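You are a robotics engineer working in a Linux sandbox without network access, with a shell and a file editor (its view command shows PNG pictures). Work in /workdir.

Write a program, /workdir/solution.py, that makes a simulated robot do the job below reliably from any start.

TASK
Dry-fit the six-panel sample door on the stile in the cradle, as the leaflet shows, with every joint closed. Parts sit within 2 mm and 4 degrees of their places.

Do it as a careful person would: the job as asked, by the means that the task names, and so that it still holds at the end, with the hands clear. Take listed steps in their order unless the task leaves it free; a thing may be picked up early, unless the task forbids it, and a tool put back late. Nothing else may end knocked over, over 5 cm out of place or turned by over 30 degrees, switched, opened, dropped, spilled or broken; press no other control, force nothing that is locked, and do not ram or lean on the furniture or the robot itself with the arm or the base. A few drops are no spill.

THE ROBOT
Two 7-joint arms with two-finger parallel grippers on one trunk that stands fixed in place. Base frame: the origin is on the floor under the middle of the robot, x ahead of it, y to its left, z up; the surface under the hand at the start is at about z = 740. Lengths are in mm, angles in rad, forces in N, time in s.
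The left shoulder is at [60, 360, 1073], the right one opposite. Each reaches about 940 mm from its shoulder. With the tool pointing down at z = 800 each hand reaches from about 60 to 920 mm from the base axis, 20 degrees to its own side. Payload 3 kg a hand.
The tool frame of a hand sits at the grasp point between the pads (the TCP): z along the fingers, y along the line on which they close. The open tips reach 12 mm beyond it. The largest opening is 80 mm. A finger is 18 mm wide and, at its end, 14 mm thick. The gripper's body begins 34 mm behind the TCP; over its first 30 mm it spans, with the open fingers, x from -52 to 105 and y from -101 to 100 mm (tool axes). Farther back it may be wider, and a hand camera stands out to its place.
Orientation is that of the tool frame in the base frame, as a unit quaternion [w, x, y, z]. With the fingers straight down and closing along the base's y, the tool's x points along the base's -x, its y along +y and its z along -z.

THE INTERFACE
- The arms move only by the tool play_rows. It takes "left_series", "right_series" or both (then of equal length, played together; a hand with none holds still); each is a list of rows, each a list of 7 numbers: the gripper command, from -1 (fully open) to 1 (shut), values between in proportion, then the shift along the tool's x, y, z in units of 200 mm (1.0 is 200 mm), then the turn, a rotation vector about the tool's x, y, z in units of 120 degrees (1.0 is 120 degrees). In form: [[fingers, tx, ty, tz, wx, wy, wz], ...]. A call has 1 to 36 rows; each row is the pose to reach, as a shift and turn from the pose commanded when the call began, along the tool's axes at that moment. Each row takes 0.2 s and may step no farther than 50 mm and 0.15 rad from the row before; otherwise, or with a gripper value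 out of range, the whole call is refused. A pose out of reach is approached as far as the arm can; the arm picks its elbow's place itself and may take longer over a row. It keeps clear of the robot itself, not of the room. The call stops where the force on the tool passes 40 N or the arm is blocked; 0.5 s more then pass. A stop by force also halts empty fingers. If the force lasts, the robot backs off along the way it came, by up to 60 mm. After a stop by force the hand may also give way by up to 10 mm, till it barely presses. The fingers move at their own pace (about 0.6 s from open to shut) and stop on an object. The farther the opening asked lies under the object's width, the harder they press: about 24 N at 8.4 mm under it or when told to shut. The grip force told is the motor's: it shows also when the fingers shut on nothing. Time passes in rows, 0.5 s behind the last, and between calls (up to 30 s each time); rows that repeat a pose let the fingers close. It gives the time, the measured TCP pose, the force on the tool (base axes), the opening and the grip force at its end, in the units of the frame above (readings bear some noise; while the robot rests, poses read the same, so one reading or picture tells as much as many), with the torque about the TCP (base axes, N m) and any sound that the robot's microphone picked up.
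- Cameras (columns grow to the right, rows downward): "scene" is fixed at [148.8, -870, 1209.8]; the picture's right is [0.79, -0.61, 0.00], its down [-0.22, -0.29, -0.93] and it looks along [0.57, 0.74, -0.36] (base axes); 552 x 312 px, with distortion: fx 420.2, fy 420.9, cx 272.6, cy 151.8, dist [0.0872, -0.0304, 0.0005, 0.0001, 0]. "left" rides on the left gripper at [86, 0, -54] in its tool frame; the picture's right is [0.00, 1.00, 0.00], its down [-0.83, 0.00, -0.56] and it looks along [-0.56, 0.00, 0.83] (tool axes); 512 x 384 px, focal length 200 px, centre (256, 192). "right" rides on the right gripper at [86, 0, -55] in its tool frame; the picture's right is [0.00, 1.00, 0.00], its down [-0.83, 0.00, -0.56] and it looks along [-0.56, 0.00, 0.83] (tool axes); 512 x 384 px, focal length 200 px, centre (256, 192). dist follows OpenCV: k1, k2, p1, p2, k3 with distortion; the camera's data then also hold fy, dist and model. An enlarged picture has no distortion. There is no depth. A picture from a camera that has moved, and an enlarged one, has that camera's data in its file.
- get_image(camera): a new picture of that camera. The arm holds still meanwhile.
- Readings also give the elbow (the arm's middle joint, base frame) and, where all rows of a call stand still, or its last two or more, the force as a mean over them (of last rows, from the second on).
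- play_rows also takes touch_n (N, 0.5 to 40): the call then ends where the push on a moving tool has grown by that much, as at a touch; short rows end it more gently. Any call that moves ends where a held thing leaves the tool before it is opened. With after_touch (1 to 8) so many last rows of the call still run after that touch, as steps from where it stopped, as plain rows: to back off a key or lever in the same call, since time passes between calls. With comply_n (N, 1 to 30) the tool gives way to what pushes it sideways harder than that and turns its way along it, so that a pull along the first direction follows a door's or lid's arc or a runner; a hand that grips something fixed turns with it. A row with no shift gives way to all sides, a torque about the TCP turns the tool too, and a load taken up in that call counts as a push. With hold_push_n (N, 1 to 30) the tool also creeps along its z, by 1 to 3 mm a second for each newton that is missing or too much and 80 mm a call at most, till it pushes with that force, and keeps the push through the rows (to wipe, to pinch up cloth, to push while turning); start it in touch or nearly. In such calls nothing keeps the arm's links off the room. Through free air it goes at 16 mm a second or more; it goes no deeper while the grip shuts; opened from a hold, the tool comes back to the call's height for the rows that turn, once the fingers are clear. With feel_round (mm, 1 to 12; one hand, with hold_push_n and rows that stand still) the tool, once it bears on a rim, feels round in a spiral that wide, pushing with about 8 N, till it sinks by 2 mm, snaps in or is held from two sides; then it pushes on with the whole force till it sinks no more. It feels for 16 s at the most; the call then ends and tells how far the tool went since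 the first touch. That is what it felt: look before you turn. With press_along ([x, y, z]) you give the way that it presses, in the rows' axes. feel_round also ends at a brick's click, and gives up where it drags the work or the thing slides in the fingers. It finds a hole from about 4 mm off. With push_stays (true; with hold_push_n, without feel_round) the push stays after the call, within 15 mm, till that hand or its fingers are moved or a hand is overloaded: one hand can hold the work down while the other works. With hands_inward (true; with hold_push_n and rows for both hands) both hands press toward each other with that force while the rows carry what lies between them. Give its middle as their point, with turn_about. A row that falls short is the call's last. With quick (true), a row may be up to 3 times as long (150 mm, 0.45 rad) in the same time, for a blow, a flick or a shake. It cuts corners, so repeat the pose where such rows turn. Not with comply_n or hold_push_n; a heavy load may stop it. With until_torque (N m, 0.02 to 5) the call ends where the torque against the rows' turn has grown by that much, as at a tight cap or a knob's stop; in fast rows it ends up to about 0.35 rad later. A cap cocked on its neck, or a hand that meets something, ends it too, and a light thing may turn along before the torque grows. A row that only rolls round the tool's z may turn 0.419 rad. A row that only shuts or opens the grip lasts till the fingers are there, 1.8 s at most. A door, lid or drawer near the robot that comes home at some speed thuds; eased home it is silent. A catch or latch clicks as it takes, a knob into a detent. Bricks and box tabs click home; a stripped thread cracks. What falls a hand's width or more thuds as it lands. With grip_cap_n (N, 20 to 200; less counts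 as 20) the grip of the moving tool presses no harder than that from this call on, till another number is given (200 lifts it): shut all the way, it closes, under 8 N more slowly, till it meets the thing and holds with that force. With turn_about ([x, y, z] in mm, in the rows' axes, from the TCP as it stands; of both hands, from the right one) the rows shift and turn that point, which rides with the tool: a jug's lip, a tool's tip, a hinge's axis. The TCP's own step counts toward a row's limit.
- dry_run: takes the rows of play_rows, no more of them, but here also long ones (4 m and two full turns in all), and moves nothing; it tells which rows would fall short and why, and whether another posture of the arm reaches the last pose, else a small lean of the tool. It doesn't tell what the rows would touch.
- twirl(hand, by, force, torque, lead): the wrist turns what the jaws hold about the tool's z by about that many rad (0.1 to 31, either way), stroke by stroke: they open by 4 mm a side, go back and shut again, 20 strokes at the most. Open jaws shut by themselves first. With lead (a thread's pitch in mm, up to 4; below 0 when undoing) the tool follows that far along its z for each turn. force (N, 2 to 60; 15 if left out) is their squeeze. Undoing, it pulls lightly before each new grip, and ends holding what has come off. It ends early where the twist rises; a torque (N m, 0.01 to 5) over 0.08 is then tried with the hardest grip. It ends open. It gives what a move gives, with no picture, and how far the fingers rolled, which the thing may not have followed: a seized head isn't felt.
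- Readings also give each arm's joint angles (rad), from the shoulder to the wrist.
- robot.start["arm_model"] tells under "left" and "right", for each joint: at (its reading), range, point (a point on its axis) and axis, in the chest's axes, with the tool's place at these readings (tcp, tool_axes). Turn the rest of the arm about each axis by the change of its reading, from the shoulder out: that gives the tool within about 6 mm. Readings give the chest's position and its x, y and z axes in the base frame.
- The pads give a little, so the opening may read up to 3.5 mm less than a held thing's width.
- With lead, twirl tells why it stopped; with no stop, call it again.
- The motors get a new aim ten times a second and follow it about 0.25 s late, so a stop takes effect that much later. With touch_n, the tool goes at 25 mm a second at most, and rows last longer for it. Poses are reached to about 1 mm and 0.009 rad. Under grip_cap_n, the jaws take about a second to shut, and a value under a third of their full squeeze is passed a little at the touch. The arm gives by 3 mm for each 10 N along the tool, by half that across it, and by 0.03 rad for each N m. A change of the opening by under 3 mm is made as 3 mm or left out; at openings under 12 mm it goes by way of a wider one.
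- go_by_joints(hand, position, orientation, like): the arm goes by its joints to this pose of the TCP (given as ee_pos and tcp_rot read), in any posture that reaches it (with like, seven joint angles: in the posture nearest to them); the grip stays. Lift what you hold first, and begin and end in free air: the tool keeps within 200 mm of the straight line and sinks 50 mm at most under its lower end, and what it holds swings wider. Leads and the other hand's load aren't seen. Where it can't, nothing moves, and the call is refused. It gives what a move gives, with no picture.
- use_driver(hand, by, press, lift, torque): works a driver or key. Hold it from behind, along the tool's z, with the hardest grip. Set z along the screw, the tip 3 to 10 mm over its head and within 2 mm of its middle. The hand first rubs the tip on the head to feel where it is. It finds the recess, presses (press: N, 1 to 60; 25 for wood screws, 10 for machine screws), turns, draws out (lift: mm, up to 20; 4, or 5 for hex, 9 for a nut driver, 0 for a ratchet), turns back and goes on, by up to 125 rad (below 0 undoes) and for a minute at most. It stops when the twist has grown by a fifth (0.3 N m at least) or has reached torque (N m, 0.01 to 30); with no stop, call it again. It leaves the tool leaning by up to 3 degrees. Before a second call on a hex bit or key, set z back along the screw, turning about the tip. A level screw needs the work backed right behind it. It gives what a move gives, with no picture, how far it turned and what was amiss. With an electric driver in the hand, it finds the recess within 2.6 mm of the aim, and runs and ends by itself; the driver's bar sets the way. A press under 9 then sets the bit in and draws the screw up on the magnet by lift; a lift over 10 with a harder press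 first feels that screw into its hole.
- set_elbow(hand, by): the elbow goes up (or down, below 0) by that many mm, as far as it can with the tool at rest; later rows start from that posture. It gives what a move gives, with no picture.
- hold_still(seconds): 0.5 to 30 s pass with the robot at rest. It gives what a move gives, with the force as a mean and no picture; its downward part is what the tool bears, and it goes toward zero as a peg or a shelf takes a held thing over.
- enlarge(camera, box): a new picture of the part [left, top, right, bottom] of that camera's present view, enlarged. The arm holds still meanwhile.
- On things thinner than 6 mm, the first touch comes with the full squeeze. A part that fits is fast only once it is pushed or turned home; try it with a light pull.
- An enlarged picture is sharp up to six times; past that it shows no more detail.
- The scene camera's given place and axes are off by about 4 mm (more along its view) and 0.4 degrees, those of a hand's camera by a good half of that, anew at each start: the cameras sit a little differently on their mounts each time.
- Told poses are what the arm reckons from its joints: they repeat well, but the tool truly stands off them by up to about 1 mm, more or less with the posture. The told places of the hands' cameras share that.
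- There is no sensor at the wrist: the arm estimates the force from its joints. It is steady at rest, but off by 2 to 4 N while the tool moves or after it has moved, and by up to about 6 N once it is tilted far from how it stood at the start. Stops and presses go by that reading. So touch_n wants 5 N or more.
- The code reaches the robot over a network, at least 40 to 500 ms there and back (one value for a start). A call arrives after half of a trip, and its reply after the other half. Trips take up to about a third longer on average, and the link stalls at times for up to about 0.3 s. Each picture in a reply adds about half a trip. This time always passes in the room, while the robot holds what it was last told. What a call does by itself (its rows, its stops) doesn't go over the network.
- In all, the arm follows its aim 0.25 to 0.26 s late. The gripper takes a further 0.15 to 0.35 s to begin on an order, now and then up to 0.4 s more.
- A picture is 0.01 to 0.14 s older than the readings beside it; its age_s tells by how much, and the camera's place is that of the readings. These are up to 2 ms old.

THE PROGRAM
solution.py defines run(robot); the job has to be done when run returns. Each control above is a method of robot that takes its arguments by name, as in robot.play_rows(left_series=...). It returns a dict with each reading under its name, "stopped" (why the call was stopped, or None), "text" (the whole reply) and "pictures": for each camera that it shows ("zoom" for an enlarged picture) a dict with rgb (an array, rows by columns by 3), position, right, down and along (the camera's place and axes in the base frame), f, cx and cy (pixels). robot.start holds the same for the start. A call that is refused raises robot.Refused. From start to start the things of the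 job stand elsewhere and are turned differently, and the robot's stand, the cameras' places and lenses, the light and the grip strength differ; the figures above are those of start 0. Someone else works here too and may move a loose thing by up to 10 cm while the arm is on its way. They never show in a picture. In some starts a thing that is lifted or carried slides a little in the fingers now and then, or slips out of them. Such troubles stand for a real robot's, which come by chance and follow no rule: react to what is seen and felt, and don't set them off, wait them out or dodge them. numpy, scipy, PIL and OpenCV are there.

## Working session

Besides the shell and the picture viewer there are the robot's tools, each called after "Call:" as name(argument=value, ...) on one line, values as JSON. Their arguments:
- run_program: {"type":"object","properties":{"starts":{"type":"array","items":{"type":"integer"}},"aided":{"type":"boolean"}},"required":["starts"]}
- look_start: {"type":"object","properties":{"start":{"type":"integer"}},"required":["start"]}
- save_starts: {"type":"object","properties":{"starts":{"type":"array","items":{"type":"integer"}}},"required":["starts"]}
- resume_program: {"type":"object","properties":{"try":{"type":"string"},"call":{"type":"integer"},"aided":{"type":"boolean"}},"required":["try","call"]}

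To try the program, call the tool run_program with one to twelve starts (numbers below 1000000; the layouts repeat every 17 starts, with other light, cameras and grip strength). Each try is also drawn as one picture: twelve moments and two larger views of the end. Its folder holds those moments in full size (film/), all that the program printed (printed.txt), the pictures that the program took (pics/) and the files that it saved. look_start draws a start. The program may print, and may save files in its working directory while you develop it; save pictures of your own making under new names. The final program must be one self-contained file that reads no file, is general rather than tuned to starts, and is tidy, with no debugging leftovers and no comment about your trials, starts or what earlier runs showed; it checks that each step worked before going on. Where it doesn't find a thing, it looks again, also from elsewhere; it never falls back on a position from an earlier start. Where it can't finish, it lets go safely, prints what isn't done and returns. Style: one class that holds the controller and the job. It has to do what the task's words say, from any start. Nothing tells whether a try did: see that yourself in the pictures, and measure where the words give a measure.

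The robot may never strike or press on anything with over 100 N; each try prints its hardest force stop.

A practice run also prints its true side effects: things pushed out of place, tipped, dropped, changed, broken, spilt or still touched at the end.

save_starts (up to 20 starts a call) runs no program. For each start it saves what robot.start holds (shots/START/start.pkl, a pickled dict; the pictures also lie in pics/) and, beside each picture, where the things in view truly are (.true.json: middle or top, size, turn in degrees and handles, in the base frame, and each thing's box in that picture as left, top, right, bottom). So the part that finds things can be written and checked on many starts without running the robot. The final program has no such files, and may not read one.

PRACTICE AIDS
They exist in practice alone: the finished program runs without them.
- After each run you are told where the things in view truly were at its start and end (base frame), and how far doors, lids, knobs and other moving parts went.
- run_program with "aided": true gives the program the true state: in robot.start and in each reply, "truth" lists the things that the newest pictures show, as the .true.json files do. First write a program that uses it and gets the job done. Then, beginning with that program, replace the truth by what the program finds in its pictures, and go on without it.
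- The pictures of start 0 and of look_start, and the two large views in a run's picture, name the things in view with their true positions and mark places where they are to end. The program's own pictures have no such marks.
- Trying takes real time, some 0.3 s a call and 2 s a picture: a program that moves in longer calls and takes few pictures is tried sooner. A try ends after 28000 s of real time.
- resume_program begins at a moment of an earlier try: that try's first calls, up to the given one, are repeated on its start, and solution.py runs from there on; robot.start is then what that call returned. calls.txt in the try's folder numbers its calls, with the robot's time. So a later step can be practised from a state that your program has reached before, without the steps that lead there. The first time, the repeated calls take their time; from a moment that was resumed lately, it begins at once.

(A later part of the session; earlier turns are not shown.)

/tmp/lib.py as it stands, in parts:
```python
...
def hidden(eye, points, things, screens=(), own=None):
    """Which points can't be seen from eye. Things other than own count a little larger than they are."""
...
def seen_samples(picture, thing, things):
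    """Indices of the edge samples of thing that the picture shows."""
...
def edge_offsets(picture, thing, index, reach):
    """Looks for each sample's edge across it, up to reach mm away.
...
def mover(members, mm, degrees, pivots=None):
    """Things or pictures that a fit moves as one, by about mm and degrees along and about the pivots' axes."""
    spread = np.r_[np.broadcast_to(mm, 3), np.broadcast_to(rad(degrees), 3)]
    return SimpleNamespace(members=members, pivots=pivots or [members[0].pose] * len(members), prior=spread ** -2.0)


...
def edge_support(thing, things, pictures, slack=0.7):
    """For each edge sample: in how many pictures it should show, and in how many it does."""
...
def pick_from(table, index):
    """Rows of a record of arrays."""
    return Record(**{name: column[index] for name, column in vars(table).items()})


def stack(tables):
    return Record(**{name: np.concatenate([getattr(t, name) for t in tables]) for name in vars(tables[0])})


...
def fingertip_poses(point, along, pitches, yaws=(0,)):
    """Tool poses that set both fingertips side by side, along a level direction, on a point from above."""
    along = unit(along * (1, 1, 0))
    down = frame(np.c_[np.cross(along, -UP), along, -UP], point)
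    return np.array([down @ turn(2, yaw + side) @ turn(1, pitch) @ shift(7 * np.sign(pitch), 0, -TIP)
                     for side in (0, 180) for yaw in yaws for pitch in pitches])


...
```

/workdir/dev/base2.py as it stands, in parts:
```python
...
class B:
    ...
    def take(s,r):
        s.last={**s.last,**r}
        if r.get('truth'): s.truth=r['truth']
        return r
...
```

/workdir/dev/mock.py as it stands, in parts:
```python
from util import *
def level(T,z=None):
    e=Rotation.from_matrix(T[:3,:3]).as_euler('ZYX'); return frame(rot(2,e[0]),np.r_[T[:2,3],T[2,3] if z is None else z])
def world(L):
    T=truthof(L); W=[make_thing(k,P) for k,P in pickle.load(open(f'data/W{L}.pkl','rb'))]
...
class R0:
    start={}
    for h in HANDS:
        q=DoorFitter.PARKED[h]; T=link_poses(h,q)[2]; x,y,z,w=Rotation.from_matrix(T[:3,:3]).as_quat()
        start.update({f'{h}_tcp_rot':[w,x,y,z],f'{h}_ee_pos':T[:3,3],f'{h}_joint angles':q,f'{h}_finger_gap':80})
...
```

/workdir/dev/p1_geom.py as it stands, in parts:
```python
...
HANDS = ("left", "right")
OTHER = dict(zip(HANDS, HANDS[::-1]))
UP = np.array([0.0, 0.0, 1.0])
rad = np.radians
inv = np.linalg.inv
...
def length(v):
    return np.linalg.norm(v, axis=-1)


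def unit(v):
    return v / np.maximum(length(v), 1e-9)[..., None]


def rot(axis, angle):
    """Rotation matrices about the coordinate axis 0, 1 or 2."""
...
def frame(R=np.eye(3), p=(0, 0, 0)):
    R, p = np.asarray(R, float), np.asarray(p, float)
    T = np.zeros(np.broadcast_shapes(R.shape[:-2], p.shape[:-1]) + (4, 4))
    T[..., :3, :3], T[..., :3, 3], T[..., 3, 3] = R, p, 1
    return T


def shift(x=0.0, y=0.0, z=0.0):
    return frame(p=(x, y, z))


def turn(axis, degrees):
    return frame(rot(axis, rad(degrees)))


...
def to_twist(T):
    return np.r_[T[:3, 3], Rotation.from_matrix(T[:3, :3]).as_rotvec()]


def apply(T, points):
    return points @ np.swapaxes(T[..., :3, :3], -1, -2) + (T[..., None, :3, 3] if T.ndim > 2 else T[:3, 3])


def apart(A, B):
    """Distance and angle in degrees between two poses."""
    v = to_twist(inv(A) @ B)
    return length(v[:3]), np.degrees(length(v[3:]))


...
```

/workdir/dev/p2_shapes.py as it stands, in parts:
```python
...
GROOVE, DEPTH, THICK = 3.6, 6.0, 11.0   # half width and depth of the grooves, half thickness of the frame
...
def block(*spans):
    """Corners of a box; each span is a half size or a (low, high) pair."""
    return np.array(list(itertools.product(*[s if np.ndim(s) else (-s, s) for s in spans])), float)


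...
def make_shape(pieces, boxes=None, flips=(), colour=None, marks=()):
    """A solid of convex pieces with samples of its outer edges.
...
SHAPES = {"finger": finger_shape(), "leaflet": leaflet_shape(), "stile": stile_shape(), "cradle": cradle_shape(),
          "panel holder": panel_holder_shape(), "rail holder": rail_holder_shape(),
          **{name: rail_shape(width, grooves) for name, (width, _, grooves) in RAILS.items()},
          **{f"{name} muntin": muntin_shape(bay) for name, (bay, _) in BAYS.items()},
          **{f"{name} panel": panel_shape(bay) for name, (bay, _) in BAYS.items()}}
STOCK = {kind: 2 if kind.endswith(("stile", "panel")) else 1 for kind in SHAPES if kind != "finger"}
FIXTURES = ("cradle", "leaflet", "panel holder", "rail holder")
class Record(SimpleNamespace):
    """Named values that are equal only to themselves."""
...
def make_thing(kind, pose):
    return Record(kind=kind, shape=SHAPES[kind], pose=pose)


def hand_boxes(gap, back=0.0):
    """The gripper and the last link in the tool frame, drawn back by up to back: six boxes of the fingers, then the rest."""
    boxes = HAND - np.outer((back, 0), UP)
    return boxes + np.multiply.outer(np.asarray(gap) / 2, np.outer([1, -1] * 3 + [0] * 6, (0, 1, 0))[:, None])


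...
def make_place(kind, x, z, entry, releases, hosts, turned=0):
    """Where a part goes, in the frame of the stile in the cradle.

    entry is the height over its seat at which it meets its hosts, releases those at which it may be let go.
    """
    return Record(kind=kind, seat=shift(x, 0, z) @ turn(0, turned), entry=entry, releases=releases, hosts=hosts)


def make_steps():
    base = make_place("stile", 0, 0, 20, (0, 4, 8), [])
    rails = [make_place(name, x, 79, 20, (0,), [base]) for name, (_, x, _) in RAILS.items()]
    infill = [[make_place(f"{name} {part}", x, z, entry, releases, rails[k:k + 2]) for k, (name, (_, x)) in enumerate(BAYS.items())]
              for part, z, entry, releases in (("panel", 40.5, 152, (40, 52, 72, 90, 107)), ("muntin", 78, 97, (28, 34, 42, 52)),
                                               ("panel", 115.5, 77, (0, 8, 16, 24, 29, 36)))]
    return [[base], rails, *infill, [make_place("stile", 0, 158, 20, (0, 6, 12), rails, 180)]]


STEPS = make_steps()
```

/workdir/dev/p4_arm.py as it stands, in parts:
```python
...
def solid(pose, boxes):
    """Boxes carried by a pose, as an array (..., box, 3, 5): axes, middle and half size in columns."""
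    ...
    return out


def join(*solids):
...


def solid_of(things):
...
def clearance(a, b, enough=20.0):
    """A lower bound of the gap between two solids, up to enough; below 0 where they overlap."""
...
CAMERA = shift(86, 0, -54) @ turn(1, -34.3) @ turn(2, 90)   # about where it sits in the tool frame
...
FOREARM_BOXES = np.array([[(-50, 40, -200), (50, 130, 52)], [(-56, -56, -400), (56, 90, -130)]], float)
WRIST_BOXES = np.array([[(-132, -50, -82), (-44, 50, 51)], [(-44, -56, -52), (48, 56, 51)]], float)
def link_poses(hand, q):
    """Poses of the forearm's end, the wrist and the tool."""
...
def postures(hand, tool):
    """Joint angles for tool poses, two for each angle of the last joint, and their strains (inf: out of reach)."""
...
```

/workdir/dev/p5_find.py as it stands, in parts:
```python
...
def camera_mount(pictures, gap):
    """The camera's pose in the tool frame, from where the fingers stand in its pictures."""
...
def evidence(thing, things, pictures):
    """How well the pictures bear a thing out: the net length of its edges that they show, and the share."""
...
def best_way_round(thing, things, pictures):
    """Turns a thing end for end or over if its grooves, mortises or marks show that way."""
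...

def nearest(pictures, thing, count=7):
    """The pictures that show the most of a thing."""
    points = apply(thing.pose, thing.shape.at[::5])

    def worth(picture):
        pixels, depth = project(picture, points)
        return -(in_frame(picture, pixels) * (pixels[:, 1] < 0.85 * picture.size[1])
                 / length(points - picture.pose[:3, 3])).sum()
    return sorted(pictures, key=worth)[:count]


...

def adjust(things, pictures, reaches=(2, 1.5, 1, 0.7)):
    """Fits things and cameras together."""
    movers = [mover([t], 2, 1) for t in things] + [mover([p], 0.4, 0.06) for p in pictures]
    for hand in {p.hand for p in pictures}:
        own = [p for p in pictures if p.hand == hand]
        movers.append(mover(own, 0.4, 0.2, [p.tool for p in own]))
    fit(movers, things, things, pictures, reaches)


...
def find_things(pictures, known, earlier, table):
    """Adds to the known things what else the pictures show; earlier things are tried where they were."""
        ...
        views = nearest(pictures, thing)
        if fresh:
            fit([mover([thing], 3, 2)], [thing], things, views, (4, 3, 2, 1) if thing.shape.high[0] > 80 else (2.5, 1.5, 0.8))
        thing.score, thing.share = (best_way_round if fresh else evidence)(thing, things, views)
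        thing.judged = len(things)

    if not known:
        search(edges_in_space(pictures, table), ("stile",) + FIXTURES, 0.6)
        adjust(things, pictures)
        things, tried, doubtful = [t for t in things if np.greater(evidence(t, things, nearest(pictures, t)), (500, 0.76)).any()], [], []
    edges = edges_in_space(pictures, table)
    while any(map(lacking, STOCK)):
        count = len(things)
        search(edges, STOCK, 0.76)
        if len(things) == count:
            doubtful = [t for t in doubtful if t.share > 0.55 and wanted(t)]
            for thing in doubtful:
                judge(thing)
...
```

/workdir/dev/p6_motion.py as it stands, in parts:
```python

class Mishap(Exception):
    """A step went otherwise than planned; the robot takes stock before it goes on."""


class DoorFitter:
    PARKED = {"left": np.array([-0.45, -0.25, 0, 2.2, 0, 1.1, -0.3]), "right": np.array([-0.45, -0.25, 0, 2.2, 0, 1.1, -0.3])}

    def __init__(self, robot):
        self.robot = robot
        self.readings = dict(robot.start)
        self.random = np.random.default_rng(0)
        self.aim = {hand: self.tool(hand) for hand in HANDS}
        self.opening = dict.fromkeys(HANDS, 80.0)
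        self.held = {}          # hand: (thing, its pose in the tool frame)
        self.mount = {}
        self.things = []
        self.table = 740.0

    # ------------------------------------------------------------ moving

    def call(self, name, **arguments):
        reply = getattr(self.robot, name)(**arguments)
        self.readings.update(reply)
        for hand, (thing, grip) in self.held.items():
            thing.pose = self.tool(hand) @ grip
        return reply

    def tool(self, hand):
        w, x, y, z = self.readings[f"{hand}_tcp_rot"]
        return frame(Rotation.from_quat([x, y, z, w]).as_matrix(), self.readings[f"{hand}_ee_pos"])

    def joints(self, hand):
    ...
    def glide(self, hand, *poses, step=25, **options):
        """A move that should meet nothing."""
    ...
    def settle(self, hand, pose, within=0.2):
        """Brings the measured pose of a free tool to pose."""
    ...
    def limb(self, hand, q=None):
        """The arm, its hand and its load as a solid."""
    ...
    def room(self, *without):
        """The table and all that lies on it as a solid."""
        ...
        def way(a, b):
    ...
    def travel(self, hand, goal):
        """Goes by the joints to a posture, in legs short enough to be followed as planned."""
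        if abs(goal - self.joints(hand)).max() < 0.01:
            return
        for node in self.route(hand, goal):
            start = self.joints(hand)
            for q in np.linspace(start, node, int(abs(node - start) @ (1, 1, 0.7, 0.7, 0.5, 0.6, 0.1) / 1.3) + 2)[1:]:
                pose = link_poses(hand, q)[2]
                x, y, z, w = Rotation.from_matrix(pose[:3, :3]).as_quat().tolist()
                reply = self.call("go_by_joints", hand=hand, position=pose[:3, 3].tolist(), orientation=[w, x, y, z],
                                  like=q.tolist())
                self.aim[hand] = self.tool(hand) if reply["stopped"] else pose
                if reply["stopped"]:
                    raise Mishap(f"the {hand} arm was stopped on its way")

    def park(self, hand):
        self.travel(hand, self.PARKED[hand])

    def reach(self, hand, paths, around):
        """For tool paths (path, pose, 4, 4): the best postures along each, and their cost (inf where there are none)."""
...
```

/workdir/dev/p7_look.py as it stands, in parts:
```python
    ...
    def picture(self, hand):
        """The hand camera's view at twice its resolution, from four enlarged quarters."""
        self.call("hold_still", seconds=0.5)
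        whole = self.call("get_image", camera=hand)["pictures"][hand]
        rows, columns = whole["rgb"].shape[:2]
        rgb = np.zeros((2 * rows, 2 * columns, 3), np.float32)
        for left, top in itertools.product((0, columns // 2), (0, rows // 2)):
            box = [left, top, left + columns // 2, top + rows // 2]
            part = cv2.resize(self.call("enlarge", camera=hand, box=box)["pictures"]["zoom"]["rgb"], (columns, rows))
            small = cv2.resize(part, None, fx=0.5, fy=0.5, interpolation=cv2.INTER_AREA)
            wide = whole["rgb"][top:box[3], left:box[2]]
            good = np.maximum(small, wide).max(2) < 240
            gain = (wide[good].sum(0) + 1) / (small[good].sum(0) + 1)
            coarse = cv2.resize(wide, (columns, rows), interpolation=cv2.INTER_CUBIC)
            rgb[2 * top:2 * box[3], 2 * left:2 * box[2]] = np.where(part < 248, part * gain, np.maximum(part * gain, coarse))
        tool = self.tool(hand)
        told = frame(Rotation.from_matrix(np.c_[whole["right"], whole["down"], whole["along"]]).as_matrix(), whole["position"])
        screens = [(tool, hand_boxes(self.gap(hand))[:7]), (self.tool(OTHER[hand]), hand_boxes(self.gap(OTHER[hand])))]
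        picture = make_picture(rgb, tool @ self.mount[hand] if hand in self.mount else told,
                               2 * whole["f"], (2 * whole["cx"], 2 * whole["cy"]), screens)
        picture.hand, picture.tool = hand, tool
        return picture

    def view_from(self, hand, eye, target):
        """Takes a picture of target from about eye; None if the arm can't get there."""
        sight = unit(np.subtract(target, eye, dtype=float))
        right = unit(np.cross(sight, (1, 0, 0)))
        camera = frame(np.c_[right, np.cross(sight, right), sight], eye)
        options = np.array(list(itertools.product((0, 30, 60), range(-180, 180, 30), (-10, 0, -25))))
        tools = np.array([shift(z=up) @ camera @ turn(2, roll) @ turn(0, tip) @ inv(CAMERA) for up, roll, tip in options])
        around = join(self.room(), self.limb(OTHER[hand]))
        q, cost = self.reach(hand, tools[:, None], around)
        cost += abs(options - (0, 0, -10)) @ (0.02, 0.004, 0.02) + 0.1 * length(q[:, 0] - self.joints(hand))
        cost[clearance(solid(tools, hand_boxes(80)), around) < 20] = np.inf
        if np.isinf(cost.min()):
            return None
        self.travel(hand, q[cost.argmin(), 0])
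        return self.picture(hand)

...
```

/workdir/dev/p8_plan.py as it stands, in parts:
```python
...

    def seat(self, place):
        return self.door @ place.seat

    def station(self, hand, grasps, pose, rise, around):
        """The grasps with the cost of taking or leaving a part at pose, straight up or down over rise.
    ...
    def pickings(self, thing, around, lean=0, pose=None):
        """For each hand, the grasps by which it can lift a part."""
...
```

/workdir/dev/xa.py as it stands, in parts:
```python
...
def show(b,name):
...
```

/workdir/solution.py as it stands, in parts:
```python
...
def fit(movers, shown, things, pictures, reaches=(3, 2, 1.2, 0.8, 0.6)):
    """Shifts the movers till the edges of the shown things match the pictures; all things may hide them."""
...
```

```bash
cd /workdir/dev; python3 - <<'E'
s=open('p2_shapes.py').read()
s=s.replace('''def make_steps():
    base = make_place("stile", 0, 0, 20, (0, 4, 8), [])
''','''def make_steps():
    base = make_place("stile", 0, 0, 20, (0, 4, 8), [CRADLE])
''').replace("STEPS = make_steps()",'''CRADLE = make_place("cradle", 0, 0, 0, (), [])
STEPS = make_steps()
BASE, TOP = STEPS[0][0], STEPS[-1][0]
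DOOR_BOX = np.array([[(-214, -14, -16), (214, 14, 180)]], float)''')
s=s.replace("    return Record(kind=kind, shape=SHAPES[kind], pose=pose)","    return Record(kind=kind, shape=SHAPES[kind], pose=pose, grooves=np.zeros(2))")
open('p2_shapes.py','w').write(s)

s=open('p1_geom.py').read()
s+='''

def level(T):
    """The pose with its z turned upright."""
    return frame(rot(2, np.arctan2(T[1, 0], T[0, 0])), T[:3, 3])


def slides(pivot, xs, zs, angles):
    """Moves in the x-z plane of pivot: shifts, and turns about its y."""
    return [pivot @ shift(x, 0, z) @ turn(1, angle) @ inv(pivot) for x, z, angle in itertools.product(xs, zs, angles)]
'''
open('p1_geom.py','w').write(s)

s=open('p5_find.py').read()
s=s.replace('''def adjust(things, pictures, reaches=(2, 1.5, 1, 0.7)):
    """Fits things and cameras together."""
    movers = [mover([t], 2, 1) for t in things] + [mover([p], 0.4, 0.06) for p in pictures]
''','''def adjust(things, pictures, fixed=(), reaches=(2, 1.5, 1, 0.7)):
    """Fits things and cameras together."""
    movers = [mover([t], 2, 1) for t in things if t not in fixed] + [mover([p], 0.4, 0.06) for p in pictures]
''')
s=s.replace("    adjust(things, pictures)\n    return things","    adjust(things, pictures, known)\n    return things")
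s=s.replace('''def nearest(''','''def locate(thing, things, pictures, moves):
    """Puts a thing where the pictures bear it out best, trying from each of the moves; gives the share borne out."""
    others, best = [t for t in things if t is not thing], None
    for move in moves:
        trial = make_thing(thing.kind, move @ thing.pose)
        fit([mover([trial], 3, 3)], [trial], others, pictures, (3, 1.6, 0.8))
        trial.score, trial.share = evidence(trial, others, pictures)
        if best is None or trial.score > best.score + 1:
            best = trial
    thing.pose = best.pose
    return best.share


def groove_signs(rail, things, pictures):
    """For both edges of a rail: above 0 as far as the pictures show a groove in it, below 0 as far as they show none."""
    signs, others = np.zeros(2), [t for t in things if t is not rail]
    for k, side in enumerate((-1, 1)):
        x = side * rail.shape.high[0]
        lips = [((x, y, -58), (x, y, 58), (side, 0, 0)) for y in (-GROOVE, GROOVE)]
        probe = Record(pose=rail.pose, shape=make_shape([block(1, 1, 1)], marks=lips))
        for picture in pictures:
            index = seen_samples(picture, probe, others)
            if len(index) > 4:
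                offset, strength, scale, pull = edge_offsets(picture, probe, index, 0.7)
                found = np.clip(strength / 0.02 - 0.4, 0, 1) * (abs(offset) < np.maximum(1.2, 0.6 * scale))
                signs[k] += np.clip(abs(pull @ rail.pose[:3, 1]) * GROOVE - 2, 0, 3) @ (found - 0.55) / len(probe.shape.at)
    return signs


def nearest(''')
open('p5_find.py','w').write(s)

s=open('p6_motion.py').read()
i=s.index('class Mishap'); j=s.index('    # ------------------------------------------------------------ moving')
s=s[:i]+'''class Mishap(Exception):
    """A step went otherwise than planned; the robot takes stock, near spot if one is given, before it goes on."""

    def __init__(self, text, spot=None):
        super().__init__(text)
        self.spot = spot


class DoorFitter:
    PARKED = np.array([-0.45, -0.25, 0, 2.2, 0, 1.1, -0.3])

    def __init__(self, robot):
        self.robot = robot
        self.readings = dict(robot.start)
        self.random = np.random.default_rng(0)
        self.bias = dict.fromkeys(HANDS, np.eye(4))   # from the told pose of each tool to the one seen
        self.aim = {hand: self.tool(hand) for hand in HANDS}
        self.opening = dict.fromkeys(HANDS, 80.0)
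        self.held = {}          # hand: (thing, its pose in the tool frame)
        self.mount = {}         # hand: its camera's pose in the tool frame
        self.things = []
        self.fitted = {}        # place: thing
        self.behind = None      # the parts that the door would put out of reach
        self.table = 740.0
        self.floor_space = None

'''+s[j:]
s=s.replace("self.PARKED[hand]","self.PARKED")
s=s.replace('''        return frame(Rotation.from_quat([x, y, z, w]).as_matrix(), self.readings[f"{hand}_ee_pos"])''','''        return self.bias[hand] @ frame(Rotation.from_quat([x, y, z, w]).as_matrix(), self.readings[f"{hand}_ee_pos"])''')
s=s.replace('''                reply = self.call("go_by_joints"''','''                self.bias[hand] = np.eye(4)
                reply = self.call("go_by_joints"''')
s=s.replace('''        if abs(goal - self.joints(hand)).max() < 0.01:''','''        if abs(goal - self.joints(hand)).max() < 0.03:''')
open('p6_motion.py','w').write(s)

s=open('p7_look.py').read()
s=s.replace('''        screens = [(tool, hand_boxes(self.gap(hand))[:7]), (self.tool(OTHER[hand]), hand_boxes(self.gap(OTHER[hand])))]
''','').replace('2 * whole["cy"]), screens)','2 * whole["cy"]),\n                               [(tool, hand_boxes(self.gap(hand))[:7])] + self.screens(OTHER[hand]))')
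i=s.index('    def view_from(')
s=s[:i]+'''    def screens(self, hand):
        forearm, wrist, _ = link_poses(hand, self.joints(hand))
        return [(forearm, FOREARM_BOXES), (wrist, WRIST_BOXES), (self.tool(hand), hand_boxes(self.gap(hand)))]

    def view(self, target, eyes, costs, hands=HANDS, avoid=()):
        """A picture of target, in a list, from the best of the eyes; an empty list if no free hand gets there."""
        sight = unit(target - eyes)
        right = unit(np.cross(sight, np.where(abs(sight[:, :1]) > 0.7, -UP, (1, 0, 0))))
        cameras = frame(np.stack([right, np.cross(sight, right), sight], 2), eyes)
        options = np.array(list(itertools.product(range(-180, 180, 30), (-10, 0, -25))))
        tools = (cameras[:, None] @ np.array([turn(2, roll) @ turn(0, tip) @ inv(CAMERA) for roll, tip in options])).reshape(-1, 4, 4)
        costs = np.add.outer(costs, abs(options - (0, -10)) @ (0.004, 0.02)).ravel()
        use = np.flatnonzero(clearance(solid(tools, hand_boxes(80)), join(self.room(), *avoid)) >= 20)
        choices = []
        for hand in (h for h in hands if h not in self.held and len(use)):
            busy = [self.limb(OTHER[hand])] if OTHER[hand] in self.held else []
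            q, cost = self.reach(hand, tools[use, None], join(self.room(), *avoid, *busy))
            cost += costs[use] + 0.1 * length(q[:, 0] - self.joints(hand))
            cost[clearance(solid(tools[use], hand_boxes(80)), join(solid_of([]), *busy)) < 20] = np.inf
            choices.append((cost.min(), hand, q[cost.argmin(), 0]))
        cost, hand, q = min(choices, key=lambda c: c[0], default=(np.inf, None, None))
        if np.isinf(cost):
            return []
        if OTHER[hand] not in self.held:
            self.park(OTHER[hand])
        self.set_fingers(hand, 80)
        self.travel(hand, q)
        return [self.picture(hand)]

    def view_towards(self, target, bearing, slope, distance, points=None, **options):
        """A picture of target looking about along bearing and down by slope (degrees), with points in sight."""
        tries = np.array(list(itertools.product((0, -25, 25, -50, 50), (0, 20), (0, 60))))
        eyes = target - (rot(2, rad(bearing + tries[:, 0])) @ rot(1, rad(slope + tries[:, 1])))[:, :, 0] * (distance + tries[:, 2:])
        costs = abs(tries) @ (0.02, 0.03, 0.01)
        if points is not None:
            screens = [screen for hand in self.held for screen in self.screens(hand)]
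            costs += [6 * hidden(eye, points, [], screens).mean() for eye in eyes]
        return self.view(target, eyes, costs, **options)

    def sweep(self, offset):
        """Pictures of the whole table, from a zigzag above it."""
        pictures = []
        for hand, places in (("right", range(-565, 0, 85)), ("left", range(30, 750, 85))):
            taken = []
            for k, y in enumerate(places):
                x = (590, 720, 850)[(k + offset) % 3]
                eyes = np.array([(x, y, self.table + height) for height in (330, 360, 390)])
                taken += self.view(np.array([0.7 * x + 220, y, self.table]), eyes, (0, 0.6, 1.2), [hand])
            if hand not in self.mount:
                self.mount[hand] = camera_mount(taken, self.gap(hand))
                for picture in taken:
                    picture.pose = picture.tool @ self.mount[hand]
            pictures += taken
        return pictures

    def circle(self, spot):
        """Pictures of one spot of the table from above."""
        target = np.array([spot[0], spot[1], self.table])
        return [picture for x, y in ((-130, -70), (-50, -120), (30, -30), (-90, 10), (0, 110), (-140, 90)) for picture in
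                self.view(target, target + [(x - back, y, 270 + up) for back in (0, 50) for up in (0, 50, 100)], np.arange(6) / 3)]

    def loose(self):
        """The parts that are neither in the door nor in a hand."""
        taken = [*self.fitted.values(), *[thing for thing, _ in self.held.values()]]
        return [t for t in self.things if t.kind not in FIXTURES and t not in taken]

    def lacking(self):
        return [kind for kind, stock in STOCK.items() if sum(t.kind == kind for t in self.things) < stock]

    def survey(self, spot=None):
        """Finds all that is not where it was last seen, looking round spot first, then over the whole table."""
        pictures, lost = [], []
        for attempt in range(spot is None, 4):
            pictures += self.sweep(attempt - 1) if attempt else self.circle(spot)
            for thing in self.loose() + [t for t in self.things if t.kind.endswith("holder")]:
                views = nearest(pictures, thing)
                if edge_support(thing, self.things, views)[0].clip(0, 2).mean() > 0.3 and (
                        locate(thing, self.things, views, [np.eye(4)]) < (0.5 if thing.kind in FIXTURES else 0.66)):
                    self.things.remove(thing)
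                    lost.append(thing)
            before = list(self.things)
            if self.lacking():
                self.things = find_things(pictures, self.things, lost, self.table)
            if not set(self.lacking()) - {"leaflet"}:
                break
        for thing in (t for t in self.things if t.kind.endswith("rail")):
            thing.grooves += groove_signs(thing, self.things, nearest(pictures, thing))
        self.behind = None

    def observe(self, pictures, free):
        """Refits the free things to new pictures, and with them where the hands truly stand."""
        told = [p.pose for p in pictures]
        movers = [mover([p], 0.8, 0.15, [p.tool]) for p in pictures]
        movers += [mover([t], 1.5, (0.01, 0.01, 0.5) if t in map(self.fitted.get, (CRADLE, BASE)) else 1.5) for t in free]
        shown = [t for t in self.things if t in free or t.kind != "leaflet" and any(
            length(t.pose[:3, 3] - p.tool[:3, 3]) < 200 + t.shape.high[0] for p in pictures)]
        fit(movers, shown, self.things, pictures, (2, 1.4, 1, 0.7, 0.5, 0.5))
        for picture, pose in zip(pictures, told):
            if apart(picture.tool, self.tool(picture.hand))[0] < 0.5:
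                for poses in (self.bias, self.aim):
                    poses[picture.hand] = picture.pose @ inv(pose) @ poses[picture.hand]
        for hand, (thing, _) in self.held.items():
            self.held[hand] = thing, inv(self.tool(hand)) @ thing.pose
        for thing in (t for t in free if t.kind.endswith("rail") and t not in self.fitted.values()):
            thing.grooves += groove_signs(thing, self.things, pictures)

    def track(self, thing, pictures, pivot, others=()):
        """Finds a part that may have slid a little in the x-z plane of pivot."""
        for steps, angles in (((0, -5, 5), (0, -6, 6)), ((0, -8, 8, -16, 16), (0, -11, 11, -22, 22, -35, 35))):
            start = thing.pose
            if locate(thing, self.things, pictures, slides(pivot, steps, steps, angles)) > 0.55:
                return self.observe(pictures, [thing, *others])
            thing.pose = start
        raise Mishap(f"the {thing.kind} is not where it should be", thing.pose[:3, 3])

    def sort_rails(self):
        """Names the two narrow rails, and turns the rails with one groove, as their edges show."""
        rails = [t for t in self.things if t.kind.endswith("rail") and t not in self.fitted.values()]
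        for kinds, plain in ((("bottom rail",), 0), (("top rail", "frieze rail"), 1)):
            group = [t for t in rails if t.kind in kinds]
            if any(t.kind == kinds[0] for t in group):
                chosen = min(group, key=lambda t: t.grooves.min())
                for thing in group:
                    thing.kind = kinds[thing is not chosen]
                    thing.shape = SHAPES[thing.kind]
                if chosen.grooves.argmin() != plain:
                    chosen.pose, chosen.grooves = chosen.pose @ turn(2, 180), chosen.grooves[::-1].copy()
        for hand, (thing, _) in self.held.items():
            self.held[hand] = thing, inv(self.tool(hand)) @ thing.pose

    def examine(self, thing):
        """Close looks at a rail's edges or a stile's ends, which tell which way round it lies."""
        x = thing.pose[:3, 0]
        bearing, pictures = np.degrees(np.arctan2(x[1], x[0])), []
        for side in (-1, 1):
            if thing.kind == "stile":
                pictures += self.view_towards(thing.pose[:3, 3] + 150 * side * x, 0, 55, 210)
            else:
                pictures += self.view_towards(thing.pose[:3, 3], bearing + 90 + 90 * side, 40, 180)
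        if pictures:
            locate(thing, self.things, pictures, slides(thing.pose, (0, -4, 4), (0,), (0,)))
            self.observe(pictures, [thing])
            if thing.kind == "stile":
                best_way_round(thing, self.things, pictures)
        thing.examined = True
'''
s=s.replace("            before = list(self.things)\n","")
open('p7_look.py','w').write(s)
s=open('p2_shapes.py').read()
s=s.replace("grooves=np.zeros(2))","grooves=np.zeros(2), examined=False)")
open('p2_shapes.py','w').write(s)

s=open('p8_plan.py').read()
s=s.replace('''    def seat(self, place):
        return self.door @ place.seat
''','''    @property
    def door(self):
        return self.fitted.get(BASE, self.fitted[CRADLE]).pose

    def seat(self, place):
        """Where a part belongs, shifted by as much as its hosts stand off where it meets them."""
        point = place.seat[:3, 3] + (place.entry + SHAPES[place.kind].low[2]) * UP
        seen = np.mean([apply(self.fitted[host].pose @ inv(host.seat), point) for host in place.hosts], 0)
        return frame(p=seen - apply(self.door, point)) @ self.door @ place.seat

    def ghost(self):
        """The space that the finished door will take."""
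        return solid(self.door, DOOR_BOX)
''')
s+='''
    def resting(self, hand, thing):
        """Where and how the hand can lay its part down, clear of the rest and within reach once the door stands."""
        count, shape, (low, high) = 3000, thing.shape, self.floor_space
        faces = [turn(0, 90), turn(0, -90)] + ([] if thing.kind.endswith("panel") else [
            turn(1, 90), turn(1, -90)] if thing.kind.endswith("rail") else [np.eye(4), turn(0, 180)])
        poses = frame(rot(2, self.random.choice(rad(np.arange(0, 360, 5)), count))) @ np.array(faces)[self.random.integers(len(faces), size=count)]
        along_door = frame(rot(2, self.random.normal(0, 0.1, count // 2))) @ level(self.door)
        poses[::2] = along_door @ frame(rot(2, np.pi * self.random.integers(2, size=count // 2))) @ np.array(faces)[self.random.integers(len(faces), size=count // 2)]
        poses[:, :3, 3] = np.c_[self.random.uniform(low, high, (count, 2)), np.zeros(count)]
        corners = apply(poses, shape.corners)
        poses[:, 2, 3] = self.table - corners[..., 2].min(1)
        poses = poses[((corners[..., :2] > low - 10) & (corners[..., :2] < high + 10)).all((1, 2))]
        others = join(solid_of(t for t in self.things if t is not thing), self.ghost())
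        gap = clearance(solid(poses, shape.boxes), others, 40)
        poses, gap = poses[gap > 12], gap[gap > 12]
        before_door = np.clip(170 - abs(apply(inv(self.door), poses[:, :3, 3])[:, 1]), 0, 30) / 30
        turned = 3 - np.einsum("nij,ij->n", poses[:, :3, :3], thing.pose[:3, :3])
        cost = 40 / gap + before_door + length(poses[:, :3, 3] - thing.pose[:3, 3]) / 400 + turned * shape.high.max() / 200 + 4 * (
            abs(poses[:, 2, 0]) > 0.9)
        grasps = pick_from(self.grasp_held(hand), np.zeros(len(poses), int))
        grasps.cost = cost
        spots = self.station(hand, grasps, poses, RISE, join(self.room(), self.ghost()))
        return pick_from(spots, spots.cost.argmin()) if len(spots.cost) else None

    def grasp_held(self, hand):
        """The present grasp, as a table of one row."""
        thing, grip = self.held[hand]
        tool, width = inv(grip)[None], np.array([thing.gripped])
        return Record(meet=tool, tool=tool, width=width, opening=width + PLAY, cost=np.zeros(1))

    def dragging(self, thing):
        """A way to slide a part, under the fingertips, to where it can be picked up: hand, posture and tool poses."""
        shape, around = thing.shape, self.room(thing)
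        top = thing.pose[:3, 3] + UP * (shape.high / np.maximum(abs(thing.pose[2, :3]), 1e-6)).min()
        tips = fingertip_poses(top, thing.pose[:3, shape.high.argmax()], (0, -20, 20, -35, 35, -50, 50), (0, -25, 25))
        others = solid_of(t for t in self.things if t is not thing)
        least = min(clearance(solid_of([thing]), others) - 1, 6)
        ways = sorted(itertools.product(range(-20, -200, -20), range(-330, 331, 30)), key=lambda way: abs(way[1]) - way[0])
        for x, y in ways:
            corners = np.array([(0, 0, 0), (0, y, 0), (x, y, 0)], float)
            moves = frame(p=np.concatenate([np.linspace(a, b, 10) for a, b in zip(corners, corners[1:])]))
            gaps = clearance(solid(moves @ thing.pose, shape.boxes), others)
            if gaps.min() < least or gaps[-1] < 8 or not (self.floor_space[0] < (moves[-1] @ thing.pose)[:2, 3]).all():
                continue
            picks = self.pickings(thing, join(around, self.ghost()), pose=moves[-1] @ thing.pose)
            if sum((p.cost < 4).sum() for p in picks.values()) < 4:
                continue
            paths = np.concatenate([(shift(z=40) @ tips)[:, None], moves[::3] @ tips[:, None], (moves[-1] @ tips)[:, None]], 1)
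            paths = paths[clearance(solid(paths, hand_boxes(20)), around, 6).min(1) > 4]
            choices = [(hand, *self.reach(hand, paths, around)) for hand in HANDS if len(paths)]
            for hand, q, cost in sorted(choices, key=lambda c: c[2].min())[:1]:
                if np.isfinite(cost.min()):
                    k = (cost - 2 * paths[:, 0, 2, 2] ** 2).argmin()
                    return hand, q[k, 0], paths[k, 1], corners
        return None
'''
open('p8_plan.py','w').write(s)
E
cat > p9_act.py <<'E'

    # ------------------------------------------------------------ handling

    def close_on(self, hand, thing, grasp):
        """Goes in from the drawn-back pose and shuts the fingers on the part."""
        tool = thing.pose @ grasp.meet
        self.glide(hand, tool @ shift(z=-BACK), step=8)
        if self.move(hand, tool, step=4, touch_n=10):
            self.settle(hand, tool, 0.4)
            self.set_fingers(hand, 0)
            if -4.5 < self.gap(hand) - grasp.width < 2.5:
                thing.gripped = float(grasp.width)
                self.held[hand] = thing, inv(grasp.tool)
                return
        self.set_fingers(hand, grasp.opening)
        self.move(hand, tool @ shift(z=-BACK), step=8)
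        raise Mishap(f"the {hand} hand got no hold of the {thing.kind}", thing.pose[:3, 3])

    def let_go(self, hand):
        thing, _ = self.held.pop(hand)
        self.set_fingers(hand, thing.gripped + PLAY)
        self.move(hand, self.aim[hand] @ shift(z=-15), step=3)
        self.glide(hand, self.aim[hand] @ shift(z=15 - BACK), step=10)

    def check_hold(self, hand, pictures=None, others=()):
        """Makes sure that the part is still in the fingers and measures how it sits."""
        thing, _ = self.held[hand]
        pictures = pictures or [self.picture(hand)]
        if self.gap(hand) < thing.gripped - 6:
            del self.held[hand]
            self.things.remove(thing)
            raise Mishap(f"the {thing.kind} slipped out", thing.pose[:3, 3])
        self.track(thing, pictures, self.tool(hand) @ shift(z=PAD), others)

    def pick_up(self, hand, thing, grasp):
        self.park(OTHER[hand])
        self.set_fingers(hand, grasp.opening)
        self.travel(hand, grasp.q[0])
        self.track(thing, [self.picture(hand)], frame(rot(0, np.pi / 2), thing.pose[:3, 3]))
        if np.greater(apart(grasp.pose, thing.pose), 4).any():
            return
        self.close_on(hand, thing, grasp)
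        self.glide(hand, shift(z=20) @ self.aim[hand], step=4)
        self.glide(hand, shift(z=RISE - 20) @ self.aim[hand], step=10)
        self.check_hold(hand)

    def hand_over(self, giver, thing, plan):
        taker, grip = OTHER[giver], self.held[giver][1]
        self.park(taker)
        self.travel(giver, plan.postures[0])
        self.set_fingers(taker, plan.taker.width + PLAY)
        self.travel(taker, plan.postures[1])
        self.check_hold(giver, [self.picture(giver), self.picture(taker)])
        if np.greater(apart(grip, self.held[giver][1]), 3).any():
            return
        self.close_on(taker, thing, Record(meet=plan.taker.tool, opening=self.opening[taker], **vars(plan.taker)))
        self.let_go(giver)
        self.park(giver)
        self.check_hold(taker)

    def lay_aside(self, hand, thing):
        spot = self.resting(hand, thing) or self.resting(hand, thing)
        if spot is None:
            raise Mishap(f"no room to lay the {thing.kind} down")
        self.park(OTHER[hand])
        self.travel(hand, spot.q[2])
        self.check_hold(hand)
        tool = spot.pose @ inv(self.held[hand][1])
        self.glide(hand, shift(z=12) @ tool, step=10)
        self.move(hand, shift(z=-2) @ tool, step=2, touch_n=6)
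        self.let_go(hand)
        thing.pose = spot.pose
        self.track(thing, [self.picture(hand)], frame(rot(0, np.pi / 2), thing.pose[:3, 3]))

    def drag(self, thing, hand, posture, tips, corners):
        self.park(OTHER[hand])
        self.set_fingers(hand, 20)
        self.travel(hand, posture)
        before = thing.pose[:3, 3]
        self.track(thing, [self.picture(hand)], frame(rot(0, np.pi / 2), before))
        tips = frame(p=thing.pose[:3, 3] - before) @ tips
        self.glide(hand, shift(z=8) @ tips, step=8)
        self.move(hand, shift(z=-8) @ tips, step=2, touch_n=5)
        for step in np.diff(corners, axis=0):
            for _ in range(count := int(np.ceil(length(step) / 120))):
                self.aim[hand] = self.tool(hand)
                self.move(hand, frame(p=step / count) @ self.aim[hand], step=4, hold_push_n=7,
                          press_along=(-self.aim[hand][2, :3]).tolist())
        thing.pose = frame(p=(self.tool(hand) - tips)[:3, 3] * (1, 1, 0)) @ thing.pose
        self.aim[hand] = self.tool(hand)
        self.move(hand, shift(z=45) @ self.aim[hand], step=6)
        self.aim[hand] = self.tool(hand)
        self.track(thing, [self.picture(hand)], frame(rot(0, np.pi / 2), thing.pose[:3, 3]))

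    def joint_views(self, thing, spot, avoid=()):
        """Pictures from the front, by a free hand, of a part that stands at spot; of both ends if it is long."""
        offsets = (-150, 150) if thing.kind == "stile" else (0,)
        targets = [spot + offset * self.door[:3, 0] for offset in offsets]
        return [picture for target in targets for picture in self.view_towards(
            target, 0, 20, 190, target + block(3, min(thing.shape.high[0], 60), 15), avoid=avoid)]

    def insert(self, hand, thing, place, fitting):
        """Lines the held part up over its place, lowers it in and lets go."""
        flip = min(thing.shape.flips, key=lambda f: apart(self.seat(place) @ f, fitting.pose)[1])
        release = min(place.releases, key=lambda h: abs(fitting.pose[2, 3] - self.seat(place)[2, 3] - h))
        hosts, planned = [self.fitted[host] for host in place.hosts], self.held[hand][1]
        swept = [self.limb(hand, q) for q in fitting.q]

        def tool_at(height, nudge=(0, 0)):
            return shift(z=height) @ self.seat(place) @ shift(*nudge) @ flip @ inv(self.held[hand][1])

        def look(height):
            spot = self.seat(place)[:3, 3] + (height + thing.shape.low[2] + 8) * UP
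            self.check_hold(hand, self.joint_views(thing, spot, swept) + [self.picture(hand)], hosts)

        self.park(OTHER[hand])
        self.travel(hand, fitting.q[2])
        self.check_hold(hand, others=hosts)
        gates = [place.entry + 4] + [place.entry - 16] * (place.entry > 20)
        for nudge in ((0, 0), (0, 0), (0.6, 0), (-0.6, 0), (0, 0.7), (0, -0.7)):
            if np.greater(apart(planned, self.held[hand][1]), 4).any():
                break
            self.glide(hand, tool_at(gates[0] + 6), step=6)
            for gate, goal in zip(gates, gates[1:] + [release - 2 * (release == 0)]):
                self.settle(hand, tool_at(gate))
                for _ in range(3):
                    look(gate)
                    off = length(apply(tool_at(gate), apply(self.held[hand][1], thing.shape.corners)) - apply(thing.pose, thing.shape.corners))
                    self.settle(hand, tool_at(gate, nudge), 0.1)
                    if off.max() < 1.5:
                        break
                step = tool_at(goal, nudge) @ inv(tool_at(gate, nudge))
                self.move(hand, step @ self.aim[hand], step=2, touch_n=6)
                if self.tool(hand)[2, 3] > tool_at(max(goal, 0))[2, 3] + 2.5:
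                    break
            else:
                self.let_go(hand)
                thing.pose, self.fitted[place] = self.seat(place), thing
                self.seat_home(place, release)
                return
            self.move(hand, shift(z=tool_at(gates[0] + 6)[2, 3] - self.aim[hand][2, 3]) @ self.aim[hand], step=5)
            self.check_hold(hand, others=hosts)
        else:
            raise Mishap(f"the {thing.kind} does not go in")

    def seat_error(self, place):
        """How far the middle of a fitted part stands off its seat, and how far its higher end stands over it."""
        error = to_twist(inv(self.door @ shift(*place.seat[:3, 3])) @ self.fitted[place].pose @ frame(place.seat[:3, :3].T))
        return error[:3], error[2] + abs(error[4]) * SHAPES[place.kind].high[0], error[4]

    def seat_home(self, place, highest=0):
        """Looks whether a part has gone all the way in, and presses it down if not."""
        thing, hosts = self.fitted[place], [self.fitted[host] for host in place.hosts]
        for _ in range(5):
            thing.pose = self.seat(place)
            pictures = self.joint_views(thing, thing.pose[:3, 3] + (thing.shape.low[2] + 20) * UP)
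            moves = slides(self.door @ shift(*place.seat[:3, 3]), (0,), np.arange(0, highest + 9, 4), (0, -3, 3))
            if locate(thing, self.things, pictures, moves) < 0.5:
                break
            self.observe(pictures, [thing, *hosts])
            error, proud, slope = self.seat_error(place)
            if length(error[:2]) > 3.5:
                break
            if place is BASE and proud < 1.5:
                thing.pose = level(thing.pose)
            if proud < 1.5:
                return
            self.press(thing, -np.sign(slope) * min(abs(slope) * thing.shape.high[0] / 2, 0.7), proud)
        del self.fitted[place]
        raise Mishap(f"the {thing.kind} is not in its place", thing.pose[:3, 3])

    def press(self, thing, side, depth):
        """Presses a part down by depth with the shut fingertips, at that share of the way to its end."""
        top = apply(frame(self.door[:3, :3], thing.pose[:3, 3]), thing.shape.high * (side, 0, 1))
        tips = fingertip_poses(top, self.door[:3, 0], (0, -25, 25, -45, 45, -65, 65, -85, 85), (0, -20, 20, -40, 40))
        paths, around = np.stack([shift(z=15) @ tips @ shift(z=-30), shift(z=8) @ tips, shift(z=-depth) @ tips], 1), self.room(thing)
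        paths = paths[clearance(solid(paths, hand_boxes(0)), around, 4).min(1) > 2]
        hand, q, cost = min(((hand, *self.reach(hand, paths, around)) for hand in HANDS), key=lambda c: c[2].min(initial=np.inf))
        if np.isinf(cost.min(initial=np.inf)):
            raise Mishap(f"no way to press the {thing.kind} down")
        start, over, home = paths[cost.argmin()]
        self.park(OTHER[hand])
        self.set_fingers(hand, 0)
        self.travel(hand, q[cost.argmin(), 0])
        self.glide(hand, over, step=8)
        self.move(hand, shift(z=-5) @ home, step=2, touch_n=15)
        self.move(hand, over, start, step=8)

    # ------------------------------------------------------------ the job

    def open_places(self):
        """The empty places of the first step that isn't done."""
        return next((places for step in STEPS if (places := [p for p in step if p not in self.fitted])), [])

    def parts_for(self, place):
        """The parts that may go in a place; the stile that lies groove down is kept for the top."""
        parts = [t for t in self.things if t.kind == place.kind and t not in self.fitted.values()]
        return sorted(parts, key=lambda t: -t.pose[2, 2])[:1] if place is BASE else parts

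    def in_the_way(self):
        """The parts that have to be brought forward before the rails go in."""
        if self.behind is None:
            around = join(self.room(*self.loose()), self.ghost())
            self.behind = [] if len(self.fitted) > 2 else [
                t for t in self.loose() if not t.kind.endswith("panel") and sum(len(p.cost) for p in self.pickings(t, around).values()) < 3]
            self.behind.sort(key=lambda t: t.kind.endswith("rail"))
        return self.behind

    def fetch(self, thing, depth=2):
        """Picks a part up, or does something that brings this nearer; tells whether there was a way."""
        around = self.room(thing)
        for lean in (0, 10, 18):
            picks = [(p.cost.min(), hand, p) for hand, p in self.pickings(thing, around, lean).items() if len(p.cost)]
            if picks:
                _, hand, grasps = min(picks, key=lambda p: p[0])
                self.pick_up(hand, thing, pick_from(grasps, grasps.cost.argmin()))
                return True
        near = sorted((t for t in self.loose() if t is not thing and not t.kind.endswith("panel")),
                      key=lambda t: float(clearance(solid_of([t]), solid_of([thing]), 200)))[:3 * bool(depth)]
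        for gone in [[t] for t in near] + [near] * bool(near):
            if any(len(p.cost) for lean in (0, 18) for p in self.pickings(thing, self.room(thing, *gone), lean).values()):
                if any(self.fetch(t, depth - 1) for t in gone):
                    return True
        if way := self.dragging(thing):
            self.drag(thing, *way)
            return True
        return any(self.fetch(t, 0) for t in near[:2])

    def carry_on(self, hand, thing):
        """Takes the part in the hand one stage nearer to its place, or lays it aside if it isn't due."""
        for place in self.open_places():
            if thing in self.parts_for(place) and (place is BASE or not set(self.in_the_way()) - {thing}):
                for _ in range(3):
                    if plan := self.plan(thing, place, {hand: self.grasp_held(hand)}):
                        return self.insert(hand, thing, place, plan.fitting) if plan.fitting else self.hand_over(hand, thing, plan)
        self.lay_aside(hand, thing)
        self.behind = None

    def advance(self):
        """Does the next thing that needs doing; tells whether there was a way."""
        for thing in (t for t in self.loose() if t.kind in ("stile", "bottom rail", "frieze rail", "top rail") and not t.examined):
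            self.examine(thing)
        self.sort_rails()
        for hand, (thing, _) in list(self.held.items()):
            self.carry_on(hand, thing)
            return True
        due = [(place, thing) for place in self.open_places() for thing in self.parts_for(place)]
        for thing in list(self.in_the_way()):
            if (len(self.behind) > 1 or thing not in [t for _, t in due]) and self.fetch(thing):
                self.behind = None
                return True
        plans = [(plan.cost, thing, plan) for place, thing in due
                 if (plan := self.plan(thing, place, self.pickings(thing, self.room(thing))))]
        if plans:
            _, thing, plan = min(plans, key=lambda p: p[0])
            self.pick_up(plan.hand, thing, plan.grasp)
            return True
        return any(self.fetch(thing) for _, thing in due)

    def take_stock(self):
        """The first look round: the things, the table and the stile that may already lie in the cradle."""
        self.survey()
        if "cradle" in self.lacking():
            raise Mishap("no cradle in sight")
        self.table = np.median([apply(t.pose, t.shape.corners)[:, 2].min() for t in self.things if not t.kind.endswith("panel")])
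        middles = np.array([t.pose[:2, 3] for t in self.things if t.kind != "leaflet"])
        self.floor_space = middles.min(0), middles.max(0)
        cradle = self.fitted[CRADLE] = next(t for t in self.things if t.kind == "cradle")
        cradle.pose = level(cradle.pose @ turn(2, 180 * (cradle.pose[0, 1] < 0)))
        for stile in self.parts_for(BASE):
            if length(stile.pose[:3, 3] - cradle.pose[:3, 3]) < 6 and stile.pose[2, 2] > 0.99:
                self.examine(stile)
                stile.pose, self.fitted[BASE] = level(stile.pose), stile

    def recover(self, mishap):
        for hand in HANDS:
            self.aim[hand] = self.tool(hand)
        self.survey(getattr(mishap, "spot", None))

    def run(self):
        self.take_stock()
        mishaps = 0
        for _ in range(120):
            try:
                if not self.open_places() or not self.advance():
                    break
            except (Mishap, self.robot.Refused) as mishap:
                print(mishap)
                mishaps += 1
                if mishaps > 3:
                    break
                self.recover(mishap)
        for hand in HANDS:
            self.park(hand)


def run(robot):
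    DoorFitter(robot).run()
E
python3 - <<'E'
s=open('mock.py').read()
s=s.replace("DoorFitter.PARKED[h]","DoorFitter.PARKED").replace("def level(T,z=None):\n    e=Rotation.from_matrix(T[:3,:3]).as_euler('ZYX'); return frame(rot(2,e[0]),np.r_[T[:2,3],T[2,3] if z is None else z])\n","")
s+='''
class Robot(R0):
    class Refused(Exception): pass
class Mock(DoorFitter):
    def __init__(s,L): super().__init__(Robot); s.L=L; s.log=[]; s.legs=0
    def put(s,h,q):
        T=link_poses(h,q)[2]; x,y,z,w=Rotation.from_matrix(T[:3,:3]).as_quat()
        s.readings.update({f'{h}_tcp_rot':[w,x,y,z],f'{h}_ee_pos':T[:3,3],f'{h}_joint angles':q})
        for hand,(t,g) in s.held.items(): t.pose=s.tool(hand)@g
    def call(s,name,**a):
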